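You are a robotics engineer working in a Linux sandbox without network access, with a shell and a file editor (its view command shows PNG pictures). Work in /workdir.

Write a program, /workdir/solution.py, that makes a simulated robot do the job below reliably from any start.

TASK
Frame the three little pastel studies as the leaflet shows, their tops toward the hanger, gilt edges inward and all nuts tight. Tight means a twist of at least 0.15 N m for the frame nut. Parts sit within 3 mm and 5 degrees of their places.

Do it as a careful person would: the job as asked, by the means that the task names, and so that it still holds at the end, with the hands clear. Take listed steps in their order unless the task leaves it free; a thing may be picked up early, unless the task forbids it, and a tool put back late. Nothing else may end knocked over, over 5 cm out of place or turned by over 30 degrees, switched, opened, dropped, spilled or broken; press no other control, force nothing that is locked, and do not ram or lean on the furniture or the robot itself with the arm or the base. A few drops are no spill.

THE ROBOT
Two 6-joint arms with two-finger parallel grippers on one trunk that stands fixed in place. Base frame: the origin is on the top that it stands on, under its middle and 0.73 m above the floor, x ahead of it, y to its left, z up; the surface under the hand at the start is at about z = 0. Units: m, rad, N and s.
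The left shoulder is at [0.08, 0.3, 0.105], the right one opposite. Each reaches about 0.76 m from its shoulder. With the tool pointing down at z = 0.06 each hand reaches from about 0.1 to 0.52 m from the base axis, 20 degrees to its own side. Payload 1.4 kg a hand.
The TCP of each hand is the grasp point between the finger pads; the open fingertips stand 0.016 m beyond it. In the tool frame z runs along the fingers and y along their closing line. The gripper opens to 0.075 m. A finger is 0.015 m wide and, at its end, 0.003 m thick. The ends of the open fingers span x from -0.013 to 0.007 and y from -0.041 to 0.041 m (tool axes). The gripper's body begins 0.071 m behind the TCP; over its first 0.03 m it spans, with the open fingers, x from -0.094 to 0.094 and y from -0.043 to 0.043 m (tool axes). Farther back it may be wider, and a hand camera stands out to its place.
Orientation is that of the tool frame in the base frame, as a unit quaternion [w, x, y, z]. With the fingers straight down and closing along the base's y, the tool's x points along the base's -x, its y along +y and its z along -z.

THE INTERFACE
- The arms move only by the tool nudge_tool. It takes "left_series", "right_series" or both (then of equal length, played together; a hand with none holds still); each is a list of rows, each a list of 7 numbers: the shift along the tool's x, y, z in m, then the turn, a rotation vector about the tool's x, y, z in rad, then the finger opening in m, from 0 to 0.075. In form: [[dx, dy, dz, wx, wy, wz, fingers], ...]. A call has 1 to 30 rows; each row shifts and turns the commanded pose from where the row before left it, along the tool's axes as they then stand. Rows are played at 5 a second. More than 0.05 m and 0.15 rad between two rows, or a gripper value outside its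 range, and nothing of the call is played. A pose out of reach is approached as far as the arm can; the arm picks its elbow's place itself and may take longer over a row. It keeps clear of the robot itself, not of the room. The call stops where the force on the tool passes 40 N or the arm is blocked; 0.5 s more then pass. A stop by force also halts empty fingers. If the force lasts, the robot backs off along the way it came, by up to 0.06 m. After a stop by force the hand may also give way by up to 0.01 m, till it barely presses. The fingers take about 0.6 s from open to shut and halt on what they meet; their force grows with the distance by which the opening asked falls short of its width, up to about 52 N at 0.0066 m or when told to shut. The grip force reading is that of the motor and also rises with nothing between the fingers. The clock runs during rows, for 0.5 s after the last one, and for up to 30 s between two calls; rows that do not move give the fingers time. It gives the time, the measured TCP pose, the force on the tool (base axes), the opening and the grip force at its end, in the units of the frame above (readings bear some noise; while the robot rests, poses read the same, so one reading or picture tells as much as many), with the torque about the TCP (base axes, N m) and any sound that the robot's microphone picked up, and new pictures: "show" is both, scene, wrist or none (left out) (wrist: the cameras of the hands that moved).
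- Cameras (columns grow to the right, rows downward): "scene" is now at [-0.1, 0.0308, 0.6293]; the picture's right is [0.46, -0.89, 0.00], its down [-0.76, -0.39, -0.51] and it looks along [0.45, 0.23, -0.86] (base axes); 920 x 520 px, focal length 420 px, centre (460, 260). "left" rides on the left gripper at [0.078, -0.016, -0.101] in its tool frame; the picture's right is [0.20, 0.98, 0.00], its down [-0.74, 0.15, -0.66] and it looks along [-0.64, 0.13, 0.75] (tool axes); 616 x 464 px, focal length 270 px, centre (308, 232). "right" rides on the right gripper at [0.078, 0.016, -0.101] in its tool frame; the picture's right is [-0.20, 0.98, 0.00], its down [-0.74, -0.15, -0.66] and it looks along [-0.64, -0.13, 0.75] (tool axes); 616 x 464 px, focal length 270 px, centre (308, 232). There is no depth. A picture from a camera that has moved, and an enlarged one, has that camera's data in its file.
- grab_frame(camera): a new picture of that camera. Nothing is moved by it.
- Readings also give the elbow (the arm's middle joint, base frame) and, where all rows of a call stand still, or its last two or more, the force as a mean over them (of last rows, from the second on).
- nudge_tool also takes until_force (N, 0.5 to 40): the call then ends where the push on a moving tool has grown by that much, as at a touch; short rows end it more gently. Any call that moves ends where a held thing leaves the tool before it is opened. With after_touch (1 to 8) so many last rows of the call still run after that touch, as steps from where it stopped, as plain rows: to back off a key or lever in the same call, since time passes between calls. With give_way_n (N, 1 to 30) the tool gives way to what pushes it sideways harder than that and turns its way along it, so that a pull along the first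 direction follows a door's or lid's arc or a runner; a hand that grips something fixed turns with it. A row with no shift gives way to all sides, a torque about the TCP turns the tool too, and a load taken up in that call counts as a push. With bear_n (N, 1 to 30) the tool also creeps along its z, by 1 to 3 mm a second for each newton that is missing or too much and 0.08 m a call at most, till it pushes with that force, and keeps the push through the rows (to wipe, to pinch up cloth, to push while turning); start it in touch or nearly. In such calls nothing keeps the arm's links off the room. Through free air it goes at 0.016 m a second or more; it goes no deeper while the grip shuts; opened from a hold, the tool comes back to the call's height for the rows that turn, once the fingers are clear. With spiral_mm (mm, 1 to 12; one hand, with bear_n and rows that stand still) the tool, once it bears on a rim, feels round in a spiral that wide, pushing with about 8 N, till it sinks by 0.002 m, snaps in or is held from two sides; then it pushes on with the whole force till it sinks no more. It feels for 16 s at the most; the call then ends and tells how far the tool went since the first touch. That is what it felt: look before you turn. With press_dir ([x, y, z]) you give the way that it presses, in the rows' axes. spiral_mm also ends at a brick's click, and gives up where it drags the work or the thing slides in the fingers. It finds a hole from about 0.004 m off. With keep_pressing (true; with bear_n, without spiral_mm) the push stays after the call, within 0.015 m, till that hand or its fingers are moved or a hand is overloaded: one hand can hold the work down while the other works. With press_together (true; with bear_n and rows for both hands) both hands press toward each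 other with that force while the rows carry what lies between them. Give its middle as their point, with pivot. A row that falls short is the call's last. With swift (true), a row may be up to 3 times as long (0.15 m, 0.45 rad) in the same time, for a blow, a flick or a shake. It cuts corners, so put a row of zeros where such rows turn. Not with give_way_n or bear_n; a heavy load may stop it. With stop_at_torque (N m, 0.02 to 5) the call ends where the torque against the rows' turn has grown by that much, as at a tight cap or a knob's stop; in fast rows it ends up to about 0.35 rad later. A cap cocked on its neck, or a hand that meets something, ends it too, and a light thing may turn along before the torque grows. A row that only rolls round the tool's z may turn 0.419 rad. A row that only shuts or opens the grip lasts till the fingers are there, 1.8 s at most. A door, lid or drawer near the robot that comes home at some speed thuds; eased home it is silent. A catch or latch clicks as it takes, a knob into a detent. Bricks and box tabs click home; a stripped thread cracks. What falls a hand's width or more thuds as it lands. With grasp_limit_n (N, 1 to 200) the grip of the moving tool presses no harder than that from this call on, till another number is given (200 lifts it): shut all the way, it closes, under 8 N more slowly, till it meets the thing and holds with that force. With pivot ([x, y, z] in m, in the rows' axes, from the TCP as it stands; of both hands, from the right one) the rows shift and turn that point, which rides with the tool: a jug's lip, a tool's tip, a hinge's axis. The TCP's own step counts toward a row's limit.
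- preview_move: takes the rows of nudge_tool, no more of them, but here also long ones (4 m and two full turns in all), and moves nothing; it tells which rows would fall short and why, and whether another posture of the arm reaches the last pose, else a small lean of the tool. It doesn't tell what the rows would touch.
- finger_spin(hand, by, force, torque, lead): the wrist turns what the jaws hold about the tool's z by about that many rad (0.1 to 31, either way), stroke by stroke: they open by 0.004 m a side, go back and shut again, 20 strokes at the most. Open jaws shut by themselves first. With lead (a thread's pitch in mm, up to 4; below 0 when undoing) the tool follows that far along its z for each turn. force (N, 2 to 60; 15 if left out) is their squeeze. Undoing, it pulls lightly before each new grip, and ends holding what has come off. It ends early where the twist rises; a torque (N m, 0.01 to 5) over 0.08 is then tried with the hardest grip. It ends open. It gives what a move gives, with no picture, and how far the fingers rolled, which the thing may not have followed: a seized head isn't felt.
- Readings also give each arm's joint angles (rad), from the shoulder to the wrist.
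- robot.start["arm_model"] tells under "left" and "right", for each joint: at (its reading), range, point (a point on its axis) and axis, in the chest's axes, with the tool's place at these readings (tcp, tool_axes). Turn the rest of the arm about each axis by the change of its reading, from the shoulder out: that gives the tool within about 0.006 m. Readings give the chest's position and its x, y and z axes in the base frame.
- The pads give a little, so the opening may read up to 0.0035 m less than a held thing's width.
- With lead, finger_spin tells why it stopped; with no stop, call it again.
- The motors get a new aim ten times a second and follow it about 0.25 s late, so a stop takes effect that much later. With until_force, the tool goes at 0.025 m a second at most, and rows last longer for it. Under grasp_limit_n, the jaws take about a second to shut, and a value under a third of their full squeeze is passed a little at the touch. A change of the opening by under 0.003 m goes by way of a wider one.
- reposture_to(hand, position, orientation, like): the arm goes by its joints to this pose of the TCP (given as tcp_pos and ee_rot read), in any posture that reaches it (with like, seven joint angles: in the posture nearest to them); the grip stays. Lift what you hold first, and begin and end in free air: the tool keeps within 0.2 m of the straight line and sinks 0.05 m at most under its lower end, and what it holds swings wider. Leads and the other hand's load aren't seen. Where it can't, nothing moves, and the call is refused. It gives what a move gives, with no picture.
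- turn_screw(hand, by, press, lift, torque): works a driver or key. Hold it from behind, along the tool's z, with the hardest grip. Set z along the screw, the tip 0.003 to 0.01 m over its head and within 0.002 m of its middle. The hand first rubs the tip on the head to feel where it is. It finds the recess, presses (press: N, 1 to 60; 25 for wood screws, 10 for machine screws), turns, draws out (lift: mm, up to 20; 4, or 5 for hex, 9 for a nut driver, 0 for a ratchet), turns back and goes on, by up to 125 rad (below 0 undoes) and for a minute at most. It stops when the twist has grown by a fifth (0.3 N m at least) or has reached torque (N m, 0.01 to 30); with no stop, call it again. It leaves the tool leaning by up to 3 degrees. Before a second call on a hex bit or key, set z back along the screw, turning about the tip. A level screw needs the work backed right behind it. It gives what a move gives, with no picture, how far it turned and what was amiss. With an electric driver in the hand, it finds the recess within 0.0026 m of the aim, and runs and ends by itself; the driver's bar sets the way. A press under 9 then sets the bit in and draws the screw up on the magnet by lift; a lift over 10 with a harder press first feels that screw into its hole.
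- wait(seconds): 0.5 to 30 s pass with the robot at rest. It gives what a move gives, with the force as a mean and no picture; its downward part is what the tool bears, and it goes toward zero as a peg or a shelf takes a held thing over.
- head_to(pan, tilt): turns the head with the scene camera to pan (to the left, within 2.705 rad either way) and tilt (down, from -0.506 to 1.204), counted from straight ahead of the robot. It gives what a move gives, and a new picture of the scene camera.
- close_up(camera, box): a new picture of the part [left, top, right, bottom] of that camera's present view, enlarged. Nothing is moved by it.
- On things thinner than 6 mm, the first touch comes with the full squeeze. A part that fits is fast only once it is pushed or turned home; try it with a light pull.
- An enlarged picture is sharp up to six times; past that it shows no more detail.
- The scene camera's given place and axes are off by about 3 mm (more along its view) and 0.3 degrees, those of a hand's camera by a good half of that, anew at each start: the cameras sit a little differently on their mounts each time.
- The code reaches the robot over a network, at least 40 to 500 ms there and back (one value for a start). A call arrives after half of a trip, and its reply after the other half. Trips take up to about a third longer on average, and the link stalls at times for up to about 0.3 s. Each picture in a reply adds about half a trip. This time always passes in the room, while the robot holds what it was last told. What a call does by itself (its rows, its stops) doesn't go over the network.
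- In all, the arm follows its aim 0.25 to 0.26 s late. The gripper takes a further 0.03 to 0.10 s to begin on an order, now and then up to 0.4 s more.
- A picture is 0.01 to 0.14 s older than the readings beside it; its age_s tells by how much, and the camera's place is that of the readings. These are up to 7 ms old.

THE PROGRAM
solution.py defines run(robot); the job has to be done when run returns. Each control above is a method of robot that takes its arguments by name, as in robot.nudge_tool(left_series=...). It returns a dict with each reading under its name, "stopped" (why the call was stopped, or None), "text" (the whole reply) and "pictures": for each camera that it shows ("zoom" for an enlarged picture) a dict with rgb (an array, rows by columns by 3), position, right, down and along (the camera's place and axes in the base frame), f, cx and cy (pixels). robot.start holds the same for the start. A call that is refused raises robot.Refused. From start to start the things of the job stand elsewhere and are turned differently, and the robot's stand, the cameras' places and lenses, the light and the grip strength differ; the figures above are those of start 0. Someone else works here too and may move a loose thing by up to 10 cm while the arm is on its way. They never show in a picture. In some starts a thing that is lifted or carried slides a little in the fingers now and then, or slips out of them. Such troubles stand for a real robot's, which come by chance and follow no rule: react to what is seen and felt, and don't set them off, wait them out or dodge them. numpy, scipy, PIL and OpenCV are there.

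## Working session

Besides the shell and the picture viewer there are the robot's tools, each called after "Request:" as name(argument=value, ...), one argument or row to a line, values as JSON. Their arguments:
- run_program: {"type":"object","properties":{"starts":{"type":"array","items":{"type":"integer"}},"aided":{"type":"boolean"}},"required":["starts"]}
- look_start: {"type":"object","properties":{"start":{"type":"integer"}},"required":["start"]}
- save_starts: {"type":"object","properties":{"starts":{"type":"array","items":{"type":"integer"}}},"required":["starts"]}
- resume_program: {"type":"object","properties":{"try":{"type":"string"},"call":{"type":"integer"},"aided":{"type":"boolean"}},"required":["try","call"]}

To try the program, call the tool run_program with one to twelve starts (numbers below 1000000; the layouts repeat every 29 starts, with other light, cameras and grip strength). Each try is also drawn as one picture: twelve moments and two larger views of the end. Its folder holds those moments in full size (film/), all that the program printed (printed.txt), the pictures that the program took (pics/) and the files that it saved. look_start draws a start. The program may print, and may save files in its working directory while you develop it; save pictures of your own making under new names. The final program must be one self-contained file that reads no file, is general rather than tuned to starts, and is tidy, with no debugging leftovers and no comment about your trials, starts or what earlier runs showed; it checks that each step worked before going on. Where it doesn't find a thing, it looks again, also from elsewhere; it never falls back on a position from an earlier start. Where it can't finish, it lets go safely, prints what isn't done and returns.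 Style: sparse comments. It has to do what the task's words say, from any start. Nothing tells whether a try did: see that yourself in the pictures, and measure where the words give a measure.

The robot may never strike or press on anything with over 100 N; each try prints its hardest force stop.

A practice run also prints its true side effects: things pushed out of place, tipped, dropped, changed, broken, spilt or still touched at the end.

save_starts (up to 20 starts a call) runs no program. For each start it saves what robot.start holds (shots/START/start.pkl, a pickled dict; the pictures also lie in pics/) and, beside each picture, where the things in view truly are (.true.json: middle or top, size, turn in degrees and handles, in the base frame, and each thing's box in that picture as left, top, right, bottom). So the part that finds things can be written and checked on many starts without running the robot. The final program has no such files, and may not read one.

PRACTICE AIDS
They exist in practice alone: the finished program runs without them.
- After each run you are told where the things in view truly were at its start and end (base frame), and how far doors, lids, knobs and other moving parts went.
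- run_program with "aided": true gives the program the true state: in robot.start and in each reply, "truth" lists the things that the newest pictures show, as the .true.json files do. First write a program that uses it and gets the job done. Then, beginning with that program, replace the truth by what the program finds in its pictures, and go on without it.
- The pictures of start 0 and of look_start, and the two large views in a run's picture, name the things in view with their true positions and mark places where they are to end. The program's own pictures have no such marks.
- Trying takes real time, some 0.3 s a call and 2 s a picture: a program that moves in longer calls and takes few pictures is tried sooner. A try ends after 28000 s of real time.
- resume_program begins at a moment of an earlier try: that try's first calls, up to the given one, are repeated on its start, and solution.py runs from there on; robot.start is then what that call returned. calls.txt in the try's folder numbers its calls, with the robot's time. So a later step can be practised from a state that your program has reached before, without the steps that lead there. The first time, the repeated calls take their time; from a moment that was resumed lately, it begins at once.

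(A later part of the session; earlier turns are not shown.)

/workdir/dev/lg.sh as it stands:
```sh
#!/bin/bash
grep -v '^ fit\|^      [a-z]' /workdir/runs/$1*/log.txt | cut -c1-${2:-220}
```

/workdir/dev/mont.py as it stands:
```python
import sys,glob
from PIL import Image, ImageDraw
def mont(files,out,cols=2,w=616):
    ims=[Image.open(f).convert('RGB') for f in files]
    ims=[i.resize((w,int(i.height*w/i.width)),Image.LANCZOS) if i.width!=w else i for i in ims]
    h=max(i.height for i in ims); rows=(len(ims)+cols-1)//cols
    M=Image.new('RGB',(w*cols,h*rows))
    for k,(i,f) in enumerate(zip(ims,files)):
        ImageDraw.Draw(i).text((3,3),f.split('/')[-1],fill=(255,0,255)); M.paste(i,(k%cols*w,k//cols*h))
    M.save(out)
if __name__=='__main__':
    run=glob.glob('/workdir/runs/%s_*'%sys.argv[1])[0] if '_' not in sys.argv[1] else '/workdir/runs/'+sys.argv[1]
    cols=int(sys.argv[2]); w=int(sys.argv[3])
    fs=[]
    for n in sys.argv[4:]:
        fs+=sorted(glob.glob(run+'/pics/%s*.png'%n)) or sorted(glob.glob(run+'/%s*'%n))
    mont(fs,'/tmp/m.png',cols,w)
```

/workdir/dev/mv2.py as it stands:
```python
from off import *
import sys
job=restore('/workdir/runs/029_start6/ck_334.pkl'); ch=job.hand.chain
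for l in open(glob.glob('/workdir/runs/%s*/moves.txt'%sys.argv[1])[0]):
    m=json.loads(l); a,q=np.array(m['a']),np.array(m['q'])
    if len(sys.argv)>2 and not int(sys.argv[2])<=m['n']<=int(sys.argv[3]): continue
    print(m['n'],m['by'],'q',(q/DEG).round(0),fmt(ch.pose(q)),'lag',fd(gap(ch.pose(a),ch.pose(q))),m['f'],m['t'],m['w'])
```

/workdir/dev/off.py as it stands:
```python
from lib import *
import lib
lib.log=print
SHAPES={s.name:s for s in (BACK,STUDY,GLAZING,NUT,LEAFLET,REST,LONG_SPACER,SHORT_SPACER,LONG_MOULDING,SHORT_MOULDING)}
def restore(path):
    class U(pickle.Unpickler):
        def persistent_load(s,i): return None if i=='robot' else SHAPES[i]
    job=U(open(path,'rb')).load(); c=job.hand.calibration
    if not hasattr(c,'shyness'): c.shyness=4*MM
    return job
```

Request:
resume_program(
  try="036_start6",
  call=554,
  aided=true,
)

```text
start 6: the program ran to its end; ended at 752 s after 30 calls; force stops 0; side effects: none; picture: runs/041_start6/film.png
truly, at the start (base frame, m): frame back middle [0.519, 0.138, 0.039], turned 178.0 degrees; little hill study middle [0.412, 0.295, 0.017], turned 178.0 degrees; little birch study middle [0.568, 0.289, 0.017], turned 178.0 degrees; little pear study middle [0.49, 0.292, 0.017], turned 178.0 degrees; long spacer middle [0.755, 0.298, 0.018], turned 178.0 degrees; short spacer middle [0.224, 0.08, 0.018], turned -92.0 degrees; long moulding middle [0.339, 0.141, 0.016], turned -92.0 degrees; short moulding middle [0.231, 0.25, 0.016], turned -92.0 degrees; long spacer middle [0.753, 0.25, 0.018], turned 178.0 degrees; short spacer middle [0.169, 0.082, 0.018], turned -92.0 degrees; long moulding middle [0.283, 0.143, 0.016], turned -92.0 degrees; short moulding middle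 [0.176, 0.252, 0.016], turned -92.0 degrees; glazing sheet middle [0.765, 0.025, 0.036], turned -92.0 degrees; frame nut middle [0.766, 0.2, 0.016], turned 178.0 degrees; frame nut middle [0.706, 0.202, 0.016], turned 178.0 degrees; frame nut middle [0.345, 0.316, 0.016], turned 178.0 degrees
truly, at the end (base frame, m): frame back middle [0.391, 0.168, 0.039], turned -123.0 degrees; little hill study middle [0.422, 0.236, 0.026], turned -123.0 degrees; little birch study middle [0.381, 0.173, 0.026], turned -123.0 degrees; little pear study middle [0.341, 0.113, 0.026], turned -123.0 degrees; long spacer middle [0.438, 0.137, 0.03], turned -123.0 degrees; short spacer middle [0.451, 0.279, 0.03], turned -33.0 degrees; long moulding middle [0.439, 0.137, 0.049], turned 57.0 degrees; short moulding middle [0.315, 0.069, 0.049], turned -33.0 degrees; long spacer middle [0.325, 0.212, 0.03], turned -123.0 degrees; short spacer middle [0.313, 0.069, 0.03], turned -33.0 degrees; long moulding middle [0.325, 0.211, 0.049], turned -123.0 degrees; short moulding middle [0.45, 0.28, 0.049], turned 147.0 degrees; glazing sheet middle [0.382, 0.175, 0.041], turned -123.0 degrees; frame nut middle [0.747, 0.197, 0.016], turned 158.0 degrees; frame nut middle [0.634, 0.208, 0.016], turned 166.0 degrees; frame nut middle [0.345, 0.316, 0.016], turned 178.0 degrees
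```

```bash
cd /workdir; dev/lg.sh 041 300; cat runs/041_start6/printed.txt | tail
```

```text
resumed ('036_start6', 554)
strays []
PLAN rake [708.3 207.4 9.0 | yaw -0.00 lean 0.00] [704.1 208.4 39.8 | yaw -38.12 lean 135.00] [-79.2, 11.3, 0.0]
over nut [-0.2 -0.4 -0.2 | 0.16 0.39 0.19] [13.3 -1.5  1.6]
on nut [5.5 -2.7 -1.9 | -0.27 -1.77 -0.01] [15.5 -1.4  1.3]
raked [7.1 -1.9 -5.5 | -0.25 -1.86 0.24] [ 6.1 -1.4  1.3]
nut [635.5 212.9 9.0 | yaw -0.00 lean 0.00] 0.996977529957798
  truth [('frame nut', [0.766, 0.2, 0.016], 178.0, 0), ('frame nut', [0.634, 0.208, 0.016], 166.0, 0), ('frame nut', [0.345, 0.316, 0.016], 178.0, 0)]
CHECKPOINT 569 rake t=0 pics 5
PLAN rake [766.8 204.5 9.0 | yaw 0.00 lean 0.00] [759.9 207.6 38.0 | yaw -52.68 lean 125.00] [-79.3, 10.7, 0.0]
over nut [0.6 -0.3 0.4 | -0.11 -0.08 0.10] [ 3.2 -0.7  0.3]
on nut [2.9 -0.8 -4.0 | -0.19 -1.00 0.10] [12.7 -0.6  2.1]
raked [0.8 -0.1 -15.4 | 0.08 0.81 0.31] [ 3.5 -0.4 -0.1]
nut [676.9 216.0 9.0 | yaw 0.00 lean 0.00] 0.07896283974848382
  truth [('frame nut', [0.747, 0.197, 0.016], 158.0, 0), ('frame nut', [0.634, 0.208, 0.016], 166.0, 0), ('frame nut', [0.345, 0.316, 0.016], 178.0, 0)]
TROUBLE the nut did not follow
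```

```bash
cd /workdir; ls runs/041_start6/*.jpg runs/041_start6/film | tr '\n' ' '; cd dev; python3 mv2.py 041 555 600 | cut -c1-200; cd ..; python3 dev/mont.py 041 2 700 f558_0 f558_1 f572_0 f572_1
```

```text
runs/041_start6/f555_0.jpg runs/041_start6/f559_0.jpg runs/041_start6/f559_1.jpg runs/041_start6/f569_0.jpg runs/041_start6/f569_1.jpg runs/041_start6/f573_0.jpg runs/041_start6/f573_1.jpg runs/041_start6/f584_0.jpg runs/041_start6/f584_1.jpg  runs/041_start6/film: 00_700s.png 01_700s.png 02_700s.png 03_736s.png 04_736s.png 05_736s.png 06_736s.png 07_736s.png 08_736s.png 09_752s.png 10_752s.png 11_752s.png 557 travel/rake q [ 7. 51. 56. 21. 90. 28.] [696.1 194.8 84.9 | yaw -36.48 lean 127.08] lag [-1.3 1.2 -7.1 | -0.24 0.69 -0.07] [4.1, -0.6, 0.8] [0.01, 0.06, -0.01] 0.0
560 settle/rake q [ 7. 51. 56. 18. 90. 28.] [702.4 193.6 86.6 | yaw -36.56 lean 125.30] lag [0.4 1.6 3.7 | -0.32 -0.53 -0.13] [-3.9, 0.5, 0.0] [0.04, 0.08, 0.0] 0.0
561 settle/rake q [ 8. 51. 57. 18. 90. 28.] [700.9 192.6 79.2 | yaw -36.69 lean 125.88] lag [-0.9 1.5 0.4 | -0.44 -0.28 -0.32] [-13.8, 2.3, -2.8] [-0.03, -0.11, -0.01] 0.0
562 settle/rake q [ 8. 51. 56. 18. 90. 28.] [702.0 192.6 79.8 | yaw -36.68 lean 125.71] lag [-0.4 1.9 2.0 | -0.61 -0.43 -0.47] [-5.6, 1.3, -0.6] [0.02, -0.01, -0.04] 0.0
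563 settle/rake q [ 8. 52. 55. 19. 90. 28.] [702.8 190.9 80.5 | yaw -35.52 lean 125.94] lag [0.4 0.5 5.2 | -0.37 -0.34 -0.19] [10.2, -0.8, 2.1] [0.04, 0.07, -0.07] 0.0
564 settle/rake q [ 8. 52. 56. 18. 90. 28.] [702.0 191.6 72.6 | yaw -35.62 lean 126.28] lag [0.1 0.5 1.4 | -0.30 0.03 -0.05] [13.3, -1.5, 1.6] [0.05, 0.16, -0.01] 0.0
565 go/rake q [ 8. 52. 59. 14. 90. 28.] [706.6 189.3 71.9 | yaw -36.14 lean 124.10] lag [4.9 -2.1 11.4 | -0.68 -1.88 -0.16] [15.5, -1.4, 1.3] [0.12, 0.14, -0.01] 0.0
566 go/rake q [ 8. 33. 93. -1. 90. 28.] [625.3 203.5 67.7 | yaw -35.69 lean 124.39] lag [6.5 -1.5 7.6 | -0.69 -1.98 0.09] [6.1, -1.4, 1.3] [-0.02, 0.02, 0.03] 0.0
567 go/rake q [ 7. 31. 89.  6. 90. 28.] [625.1 204.1 95.8 | yaw -36.51 lean 124.90] lag [-0.6 0.7 -7.0 | -0.22 0.60 -0.22] [2.9, 0.0, 0.0] [0.04, 0.03, 0.04] 0.0
571 travel/rake q [ 6. 58. 49.  9. 89. 43.] [748.0 191.8 90.1 | yaw -51.41 lean 116.82] lag [-1.0 -1.6 -5.0 | -0.24 0.55 -0.40] [3.8, -0.4, 0.6] [0.0, 0.05, -0.03] 0.0
574 settle/rake q [ 6. 59. 48.  8. 89. 43.] [754.7 191.9 93.5 | yaw -51.11 lean 115.16] lag [0.1 -1.6 6.8 | -0.37 -0.69 -0.28] [14.2, -1.9, 1.9] [0.02, 0.14, 0.03] 0.0
575 settle/rake q [ 6. 60. 48.  8. 89. 43.] [754.6 193.2 83.5 | yaw -50.72 lean 115.90] lag [0.1 -1.2 2.9 | -0.42 -0.37 -0.18] [17.3, -2.4, -0.7] [-0.03, 0.14, 0.09] 0.0
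576 settle/rake q [ 6. 60. 48.  8. 89. 43.] [754.3 193.2 81.2 | yaw -50.55 lean 116.19] lag [-0.2 -1.4 1.9 | -0.46 -0.07 -0.09] [3.3, -0.4, 1.5] [-0.01, 0.06, 0.02] 0.0
577 settle/rake q [ 6. 60. 49.  7. 89. 43.] [754.0 193.1 79.6 | yaw -50.60 lean 116.13] lag [-0.7 -1.6 1.4 | -0.53 0.07 -0.10] [2.1, -0.6, 1.8] [-0.03, 0.04, -0.02] 0.0
578 settle/rake q [ 6. 60. 49.  6. 89. 43.] [755.2 193.2 77.1 | yaw -50.50 lean 115.79] lag [0.1 -1.8 0.3 | -0.61 -0.12 -0.03] [3.2, -0.7, 0.3] [-0.04, 0.01, 0.0] 0.0
579 go/rake q [ 6. 61. 50.  4. 89. 43.] [757.0 192.7 73.1 | yaw -50.47 lean 114.87] lag [2.3 -2.4 7.4 | -0.79 -1.09 0.01] [12.7, -0.6, 2.1] [-0.01, 0.13, -0.01] 0.0
581 go/rake q [  6.  41.  88. -12.  89.  43.] [672.5 205.4 59.9 | yaw -50.12 lean 117.11] lag [1.0 -1.7 -4.8 | -0.53 0.71 0.25] [3.5, -0.4, -0.1] [0.0, 0.05, 0.03] 0.0
582 go/rake q [ 6. 38. 85. -5. 89. 43.] [671.5 203.4 87.8 | yaw -50.98 lean 117.79] lag [-1.2 -2.0 -7.2 | -0.24 0.75 -0.32] [-9.2, 0.9, -2.5] [0.04, -0.14, -0.08] 0.0Traceback (most recent call last):
  File "/workdir/dev/mont.py", line 17, in <module>
    mont(fs,'/tmp/m.png',cols,w)
    ~~~~^^^^^^^^^^^^^^^^^^^^^^^^
  File "/workdir/dev/mont.py", line 6, in mont
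    h=max(i.height for i in ims); rows=(len(ims)+cols-1)//cols
ValueError: max() iterable argument is empty
```

View /tmp/m.png

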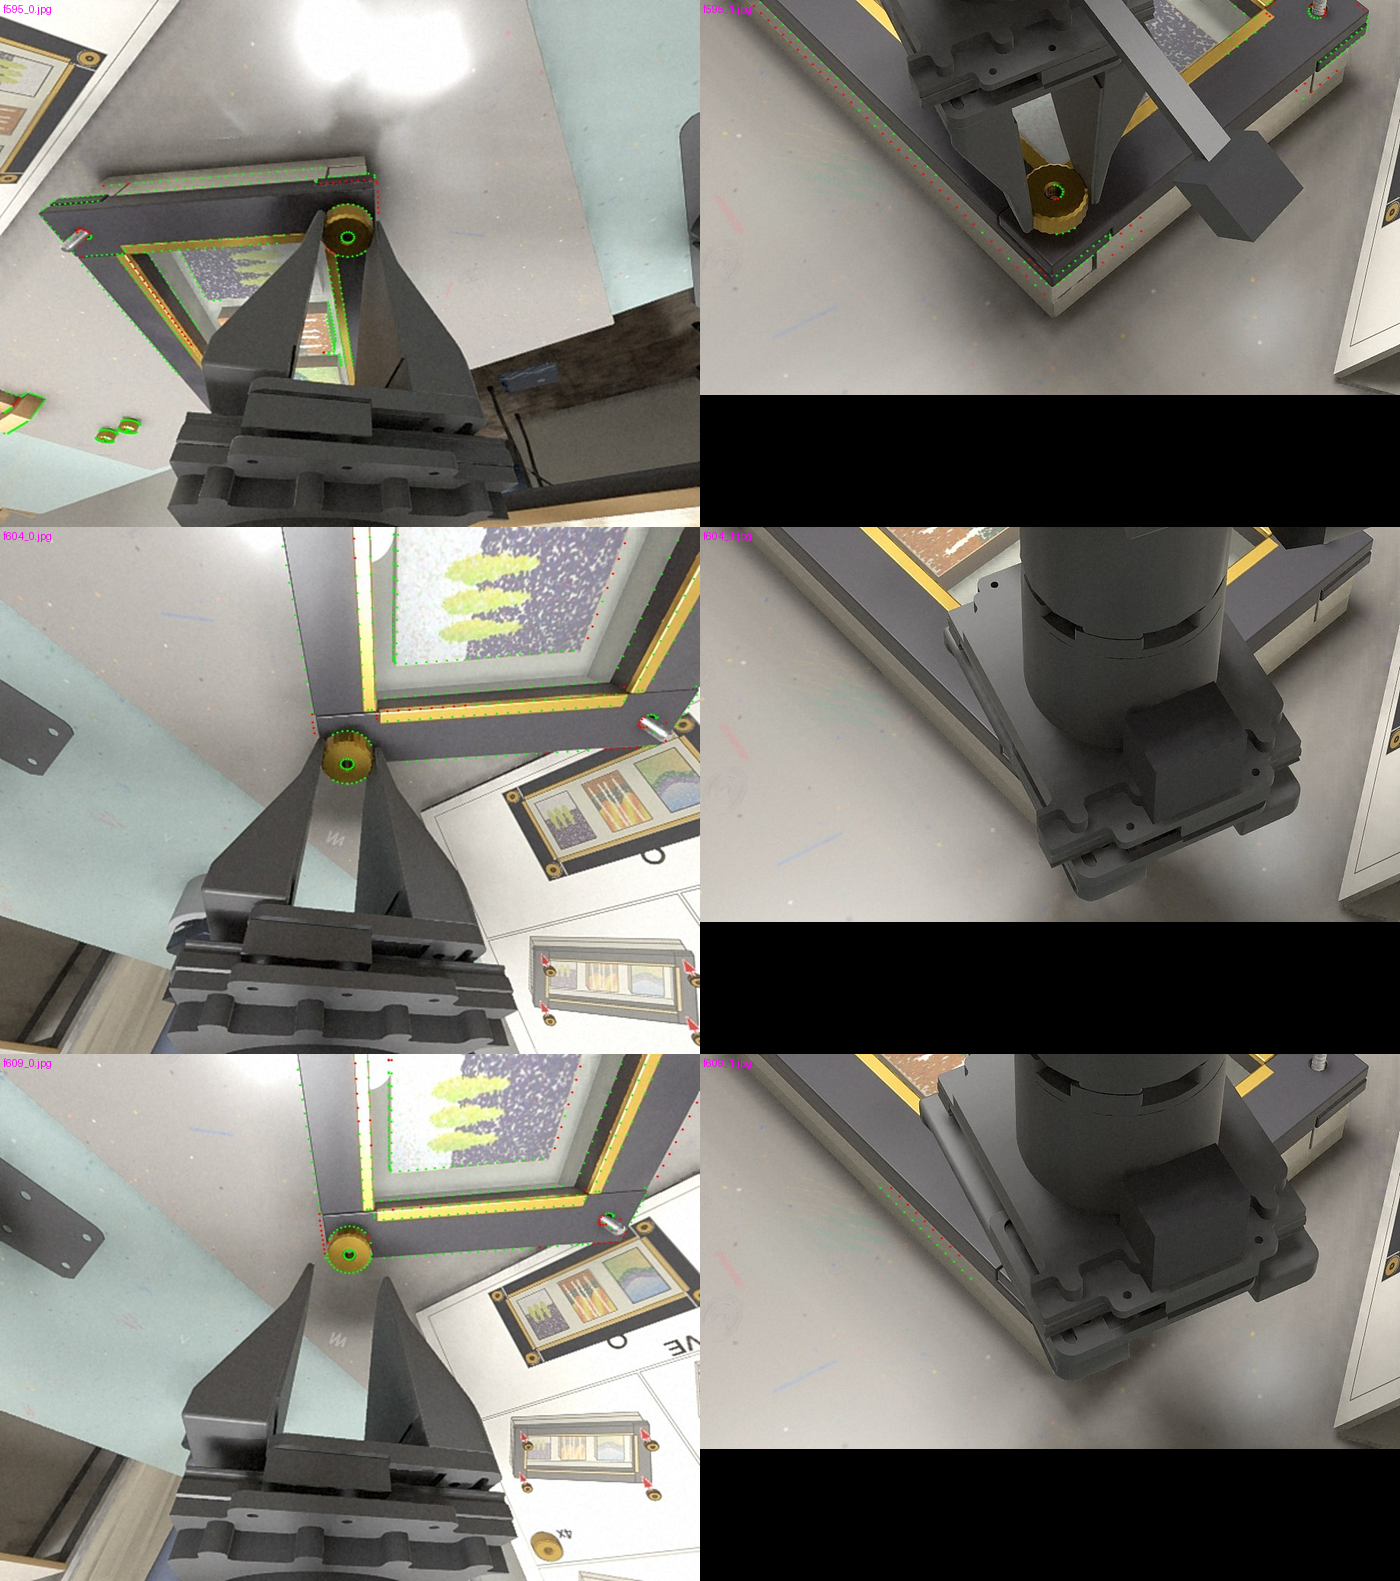

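```bash
cd /workdir; python3 dev/mont.py 041 2 640 f559_0 f559_1 f573_0 f573_1; grep -A3 'fit#573' runs/041_start6/log.txt | cut -c1-220
```

```text
 fit#573 look reach 29 nnut:0.99/23 rres:0.99/16
      hand moved [-7.6 0.4 -2.4 | -0.41 1.39 -0.05] sd [0.9 0.5 0.5 | 0.23 0.47 0.42] [751.1 206.4 50.8 | yaw -55.00 lean 126.82]
 fit#573 look reach 5 nnut:1.00/39 nnut:1.00/28 rres:0.63/102
      hand moved [-1.5 -0.1 0.4 | 0.36 -0.63 0.18] sd [2.1 1.5 1.3 | 0.51 1.44 1.37] [749.6 206.3 51.3 | yaw -53.93 lean 126.25]
      nut moved [0.3 0.3 -0.0 | 0.00 -0.00 -0.00] sd [0.7 0.3 0.0 | 0.00 0.00 1.00] [767.1 204.8 9.0 | yaw 0.00 lean 0.00]
over nut [0.6 -0.3 0.4 | -0.11 -0.08 0.10] [ 3.2 -0.7  0.3]
```

View /tmp/m.png

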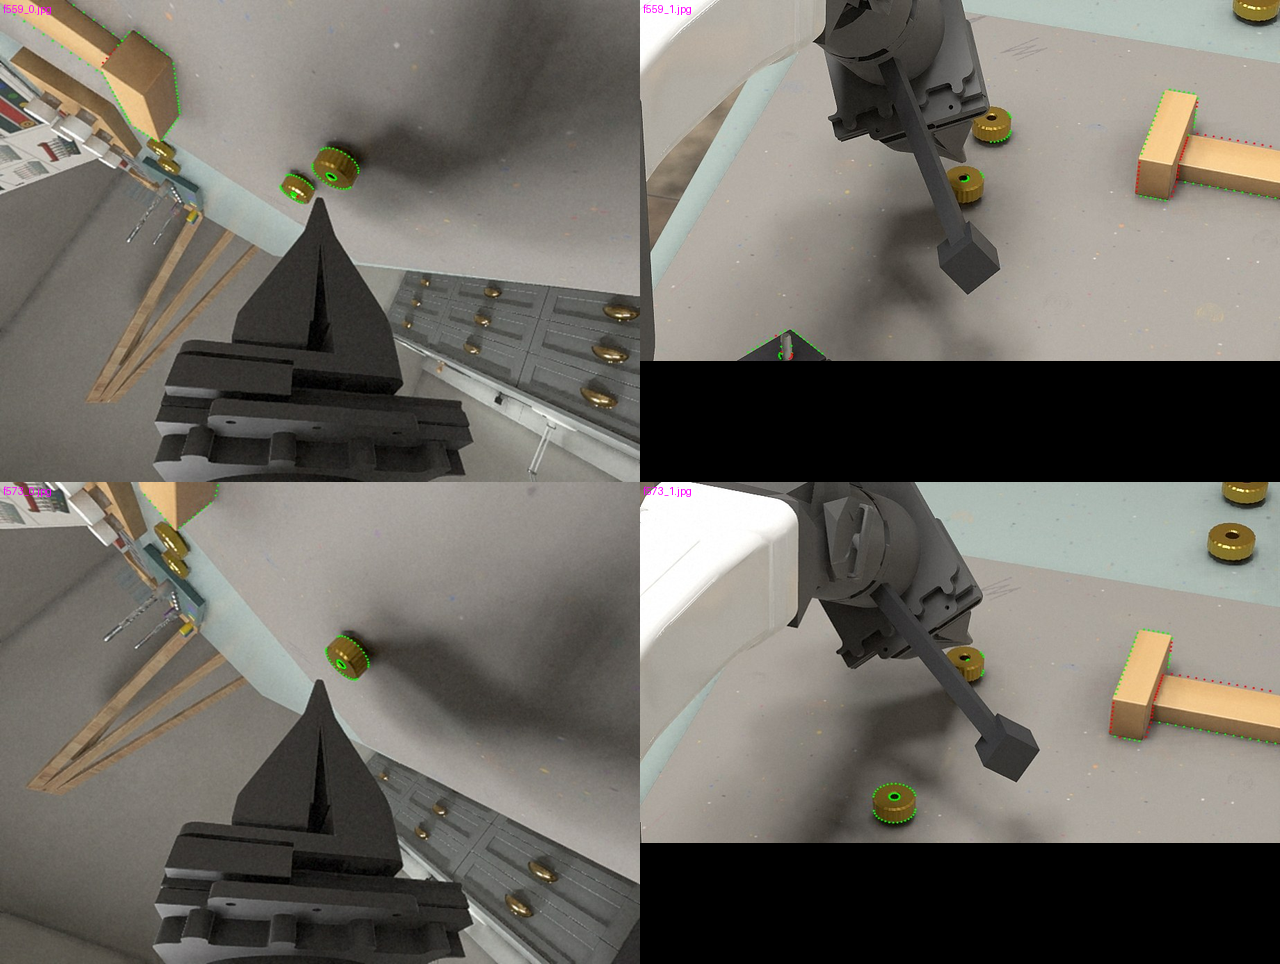

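```bash
cd /workdir; wc -l src/*.py dev/*.py; cat solution.py; cat dev/dbg.py
```

```text
   104 src/a_geom.py
   215 src/b_shapes.py
   223 src/c_fit.py
    86 src/d_arm.py
    71 src/e_room.py
   136 src/f_find.py
   169 src/g_hand.py
   171 src/h_bench.py
   365 src/i_plan.py
   461 src/j_job.py
    10 dev/ana.py
   100 dev/dbg.py
    16 dev/fake.py
    46 dev/kin.py
    32 dev/lib.py
    17 dev/mont.py
    29 dev/mv.py
     7 dev/mv2.py
    10 dev/off.py
     9 dev/surv.py
    25 dev/t_a.py
    16 dev/t_b.py
    32 dev/t_c.py
    31 dev/t_d.py
    17 dev/t_e.py
    17 dev/t_f.py
    23 dev/t_find.py
    18 dev/t_g.py
    41 dev/t_glz.py
    29 dev/t_h.py
     7 dev/t_i.py
    31 dev/t_nut.py
    18 dev/t_plan.py
    26 dev/vis.py
  2608 total
import sys; sys.path.insert(0,'/workdir/dev')
from dbg import *
def run(robot):
    robot=begin(robot)
    job=resume(robot,('036_start6',554))
    b=job.bench; plan=job.plan
    log('strays',b.strays([b.zoom(b.corners())]))
    for nut in b.parts[-2:]:
        way=plan.raking(nut)
        log('PLAN rake', fmt(nut.pose), fmt(way[0]), mm(way[1]))
        try: job.rake(nut,*way)
        except Trouble as t: log('TROUBLE',t); return
        checkpoint(job,'rake')
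"""dev hooks: logging, overlays, checkpoints"""
import lib
from lib import *
import os, copyreg
LOG=open('log.txt','w')
def log(*a): print(*a,file=LOG,flush=True)
lib.log=log
class Spy:
    def __init__(s,robot): s.r=robot; s.start=robot.start; s.Refused=robot.Refused; s.n=0; s.truth=robot.start.get('truth'); s.last=None; s.pics=0
    def __getattr__(s,name):
        def call(**kw):
            r=getattr(s.r,name)(**kw); s.n+=1; s.last=r; s.pics+=len(r.get('pictures') or {})
            if r.get('truth'): s.truth=r['truth']
            extra=[l for l in r['text'].split('\n') if l.strip() and not l.startswith(('left_','right_','clock','chest','head','left joints','right joints'))]
            if name not in('grab_frame','close_up') and (r['stopped'] or extra): log('   #%d'%s.n,name,'stopped=',r['stopped'],' / '.join(extra)[:400])
            return r
        return call
SPY=[None]
_fit=lib.fit
def fit2(views,fitted,bodies,priors,reach,tries=0):
    before={b:b.local.copy() for b in priors}
    cov=_fit(views,fitted,bodies,priors,reach,tries)
    if sys._getframe(1).f_code.co_name=='search': return cov
    n=SPY[0].n
    log(' fit#%d %s reach %.0f'%(n,sys._getframe(1).f_code.co_name,reach*1e3),' '.join('%s:%.2f/%d'%(b.name[:1]+b.name.split()[-1][:3],b.support,b.seen) for b in fitted if b.seen>8))
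    if len(priors)<6:
        for k,b in enumerate(priors):
            log('     ',b.name,'moved',fd(gap(b.pose@inv(b.local)@before[b],b.pose)),'sd',fd(np.sqrt(np.diag(cov))[6*k:6*k+6]),fmt(b.pose))
    for k,v in enumerate(views):
        Image.fromarray(draw(v,fitted,bodies,1.5 if v.rgb.shape[1]<700 else 1)).save('f%03d_%d.jpg'%(n,k),quality=88)
    return cov
import sys
lib.fit=fit2
SHAPES={s.name:s for s in (BACK,STUDY,GLAZING,NUT,LEAFLET,REST,LONG_SPACER,SHORT_SPACER,LONG_MOULDING,SHORT_MOULDING)}
class P(pickle.Pickler):
    def persistent_id(s,o):
        if isinstance(o,Shape): return o.name
        if isinstance(o,Spy): return 'robot'
def checkpoint(job,tag):
    P(open('ck_%03d.pkl'%SPY[0].n,'wb')).dump(job); log('CHECKPOINT',SPY[0].n,tag,'t=%.0f'%(SPY[0].last or {}).get('clock',0),'pics',SPY[0].pics)
def restore(path,robot):
    class U(pickle.Unpickler):
        def persistent_load(s,i): return robot if i=='robot' else SHAPES[i]
    robot.n=int(path.split('ck_')[1][:-4])
    return U(open(path,'rb')).load()
def begin(robot):
    SPY[0]=Spy(robot); return SPY[0]
def truth(*names):
    log('  truth',[(t['name'][-12:],t['centre'],t['yaw'],t['tilt']) for t in SPY[0].truth or [] if any(n in t['name'] for n in names)])
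lib.truth=truth
MOVES=open('moves.txt','w')
_play=Hand.play
def play2(self,path,opening=None,**kw):
    a0,q0=self.aim,self.q
    r=_play(self,path,opening,**kw)
    prev=path[-2] if len(path)>1 else a0
    print(json.dumps(dict(n=SPY[0].n,a0=list(a0),q0=list(q0),prev=list(prev),a=list(self.aim),q=list(self.q),f=list(self.force),t=list(self.torque),w=self.width,step=kw.get('step',0.035),by=sys._getframe(2).f_code.co_name+'/'+sys._getframe(3).f_code.co_name)),file=MOVES,flush=True)
    return r
Hand.play=play2
import traceback
def steps(job,n,until=None):
    for k in range(n):
        open_=[s for s in job.slots if not s.done]
        if not open_ or until is not None and open_[0].stage>until: break
        try: job.next_step()
        except Trouble as t:
            log('TROUBLE',t); log(traceback.format_exc()[-600:]); checkpoint(job,'trouble'); return
        checkpoint(job,'step')
def measure(job,tag):
    b=job.bench; h=b.hand; cal=h.calibration
    pic=b.robot.grab_frame(camera='left')['pictures']['left']; v=b.wrist_view(pic)
    q0=h.chain.joints(camera_pose(pic)@inv(h.lens))[0]
    h.body.pose=cal.pose(q0); J=cal.slopes(q0)[:,:6]; D=loose(2*MM,0.5*DEG)+J@np.diag(np.array([.5,2,2,3,1,1])*DEG)**2@J.T
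    ps=[p for p in b.parts if not p.rides(h.body)]
    fit([v],ps,b.known(),{h.body:D},35*MM,6000)
    q=cal.solve(h.pose)[0]
    sup=sum(p.support*p.seen for p in ps)/sum(p.seen for p in ps)
    log('M',tag,'q',(q0/DEG).round(1),'true-read',((q-q0)/DEG).round(2),fd(gap(cal.pose(q0),h.pose)),'sup %.2f'%sup,'F',h.force,h.torque); h.body.pose=cal.pose(h.q)
def resume(robot,*paths):
    q=np.array(robot.start['left_joint angles'])[JOINTS]
    for p in paths:
        job=restore('/workdir/runs/%s/ck_%03d.pkl'%p,robot)
        if norm(job.hand.q-q)<0.012: log("resumed",p); upgrade(job); return job
    raise Exception('no checkpoint')
def mm(v): return (np.asarray(v)*1000).round(1).tolist()
lib.mm=mm

def upgrade(job):
    c=job.hand.calibration
    if not hasattr(c,'shyness'): c.shyness=4*MM
    b=job.bench
    if not hasattr(b,'parking'):
        b.parking=np.r_[-1.0,0.447,1.33,1.382,1.566,0.009]; job.plan.whim=0.01; job.origin=None
        for p in b.known(): p.askew=False; p.seated=any(s.part is p for s in job.slots)
        old=job.slots; job.slots=make_slots()
        for s,o in zip(job.slots,old): s.part=o.part
        b.area=(about_z(-2*DEG)[:2,:2],np.array([0.15,-0.09]),np.array([0.88,0.345]))
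def step_done(job): checkpoint(job,'step')
def setback(job,t): log('TROUBLE',t); log(traceback.format_exc()[-700:]); checkpoint(job,'trouble')
lib.step_done,lib.setback=step_done,setback
```

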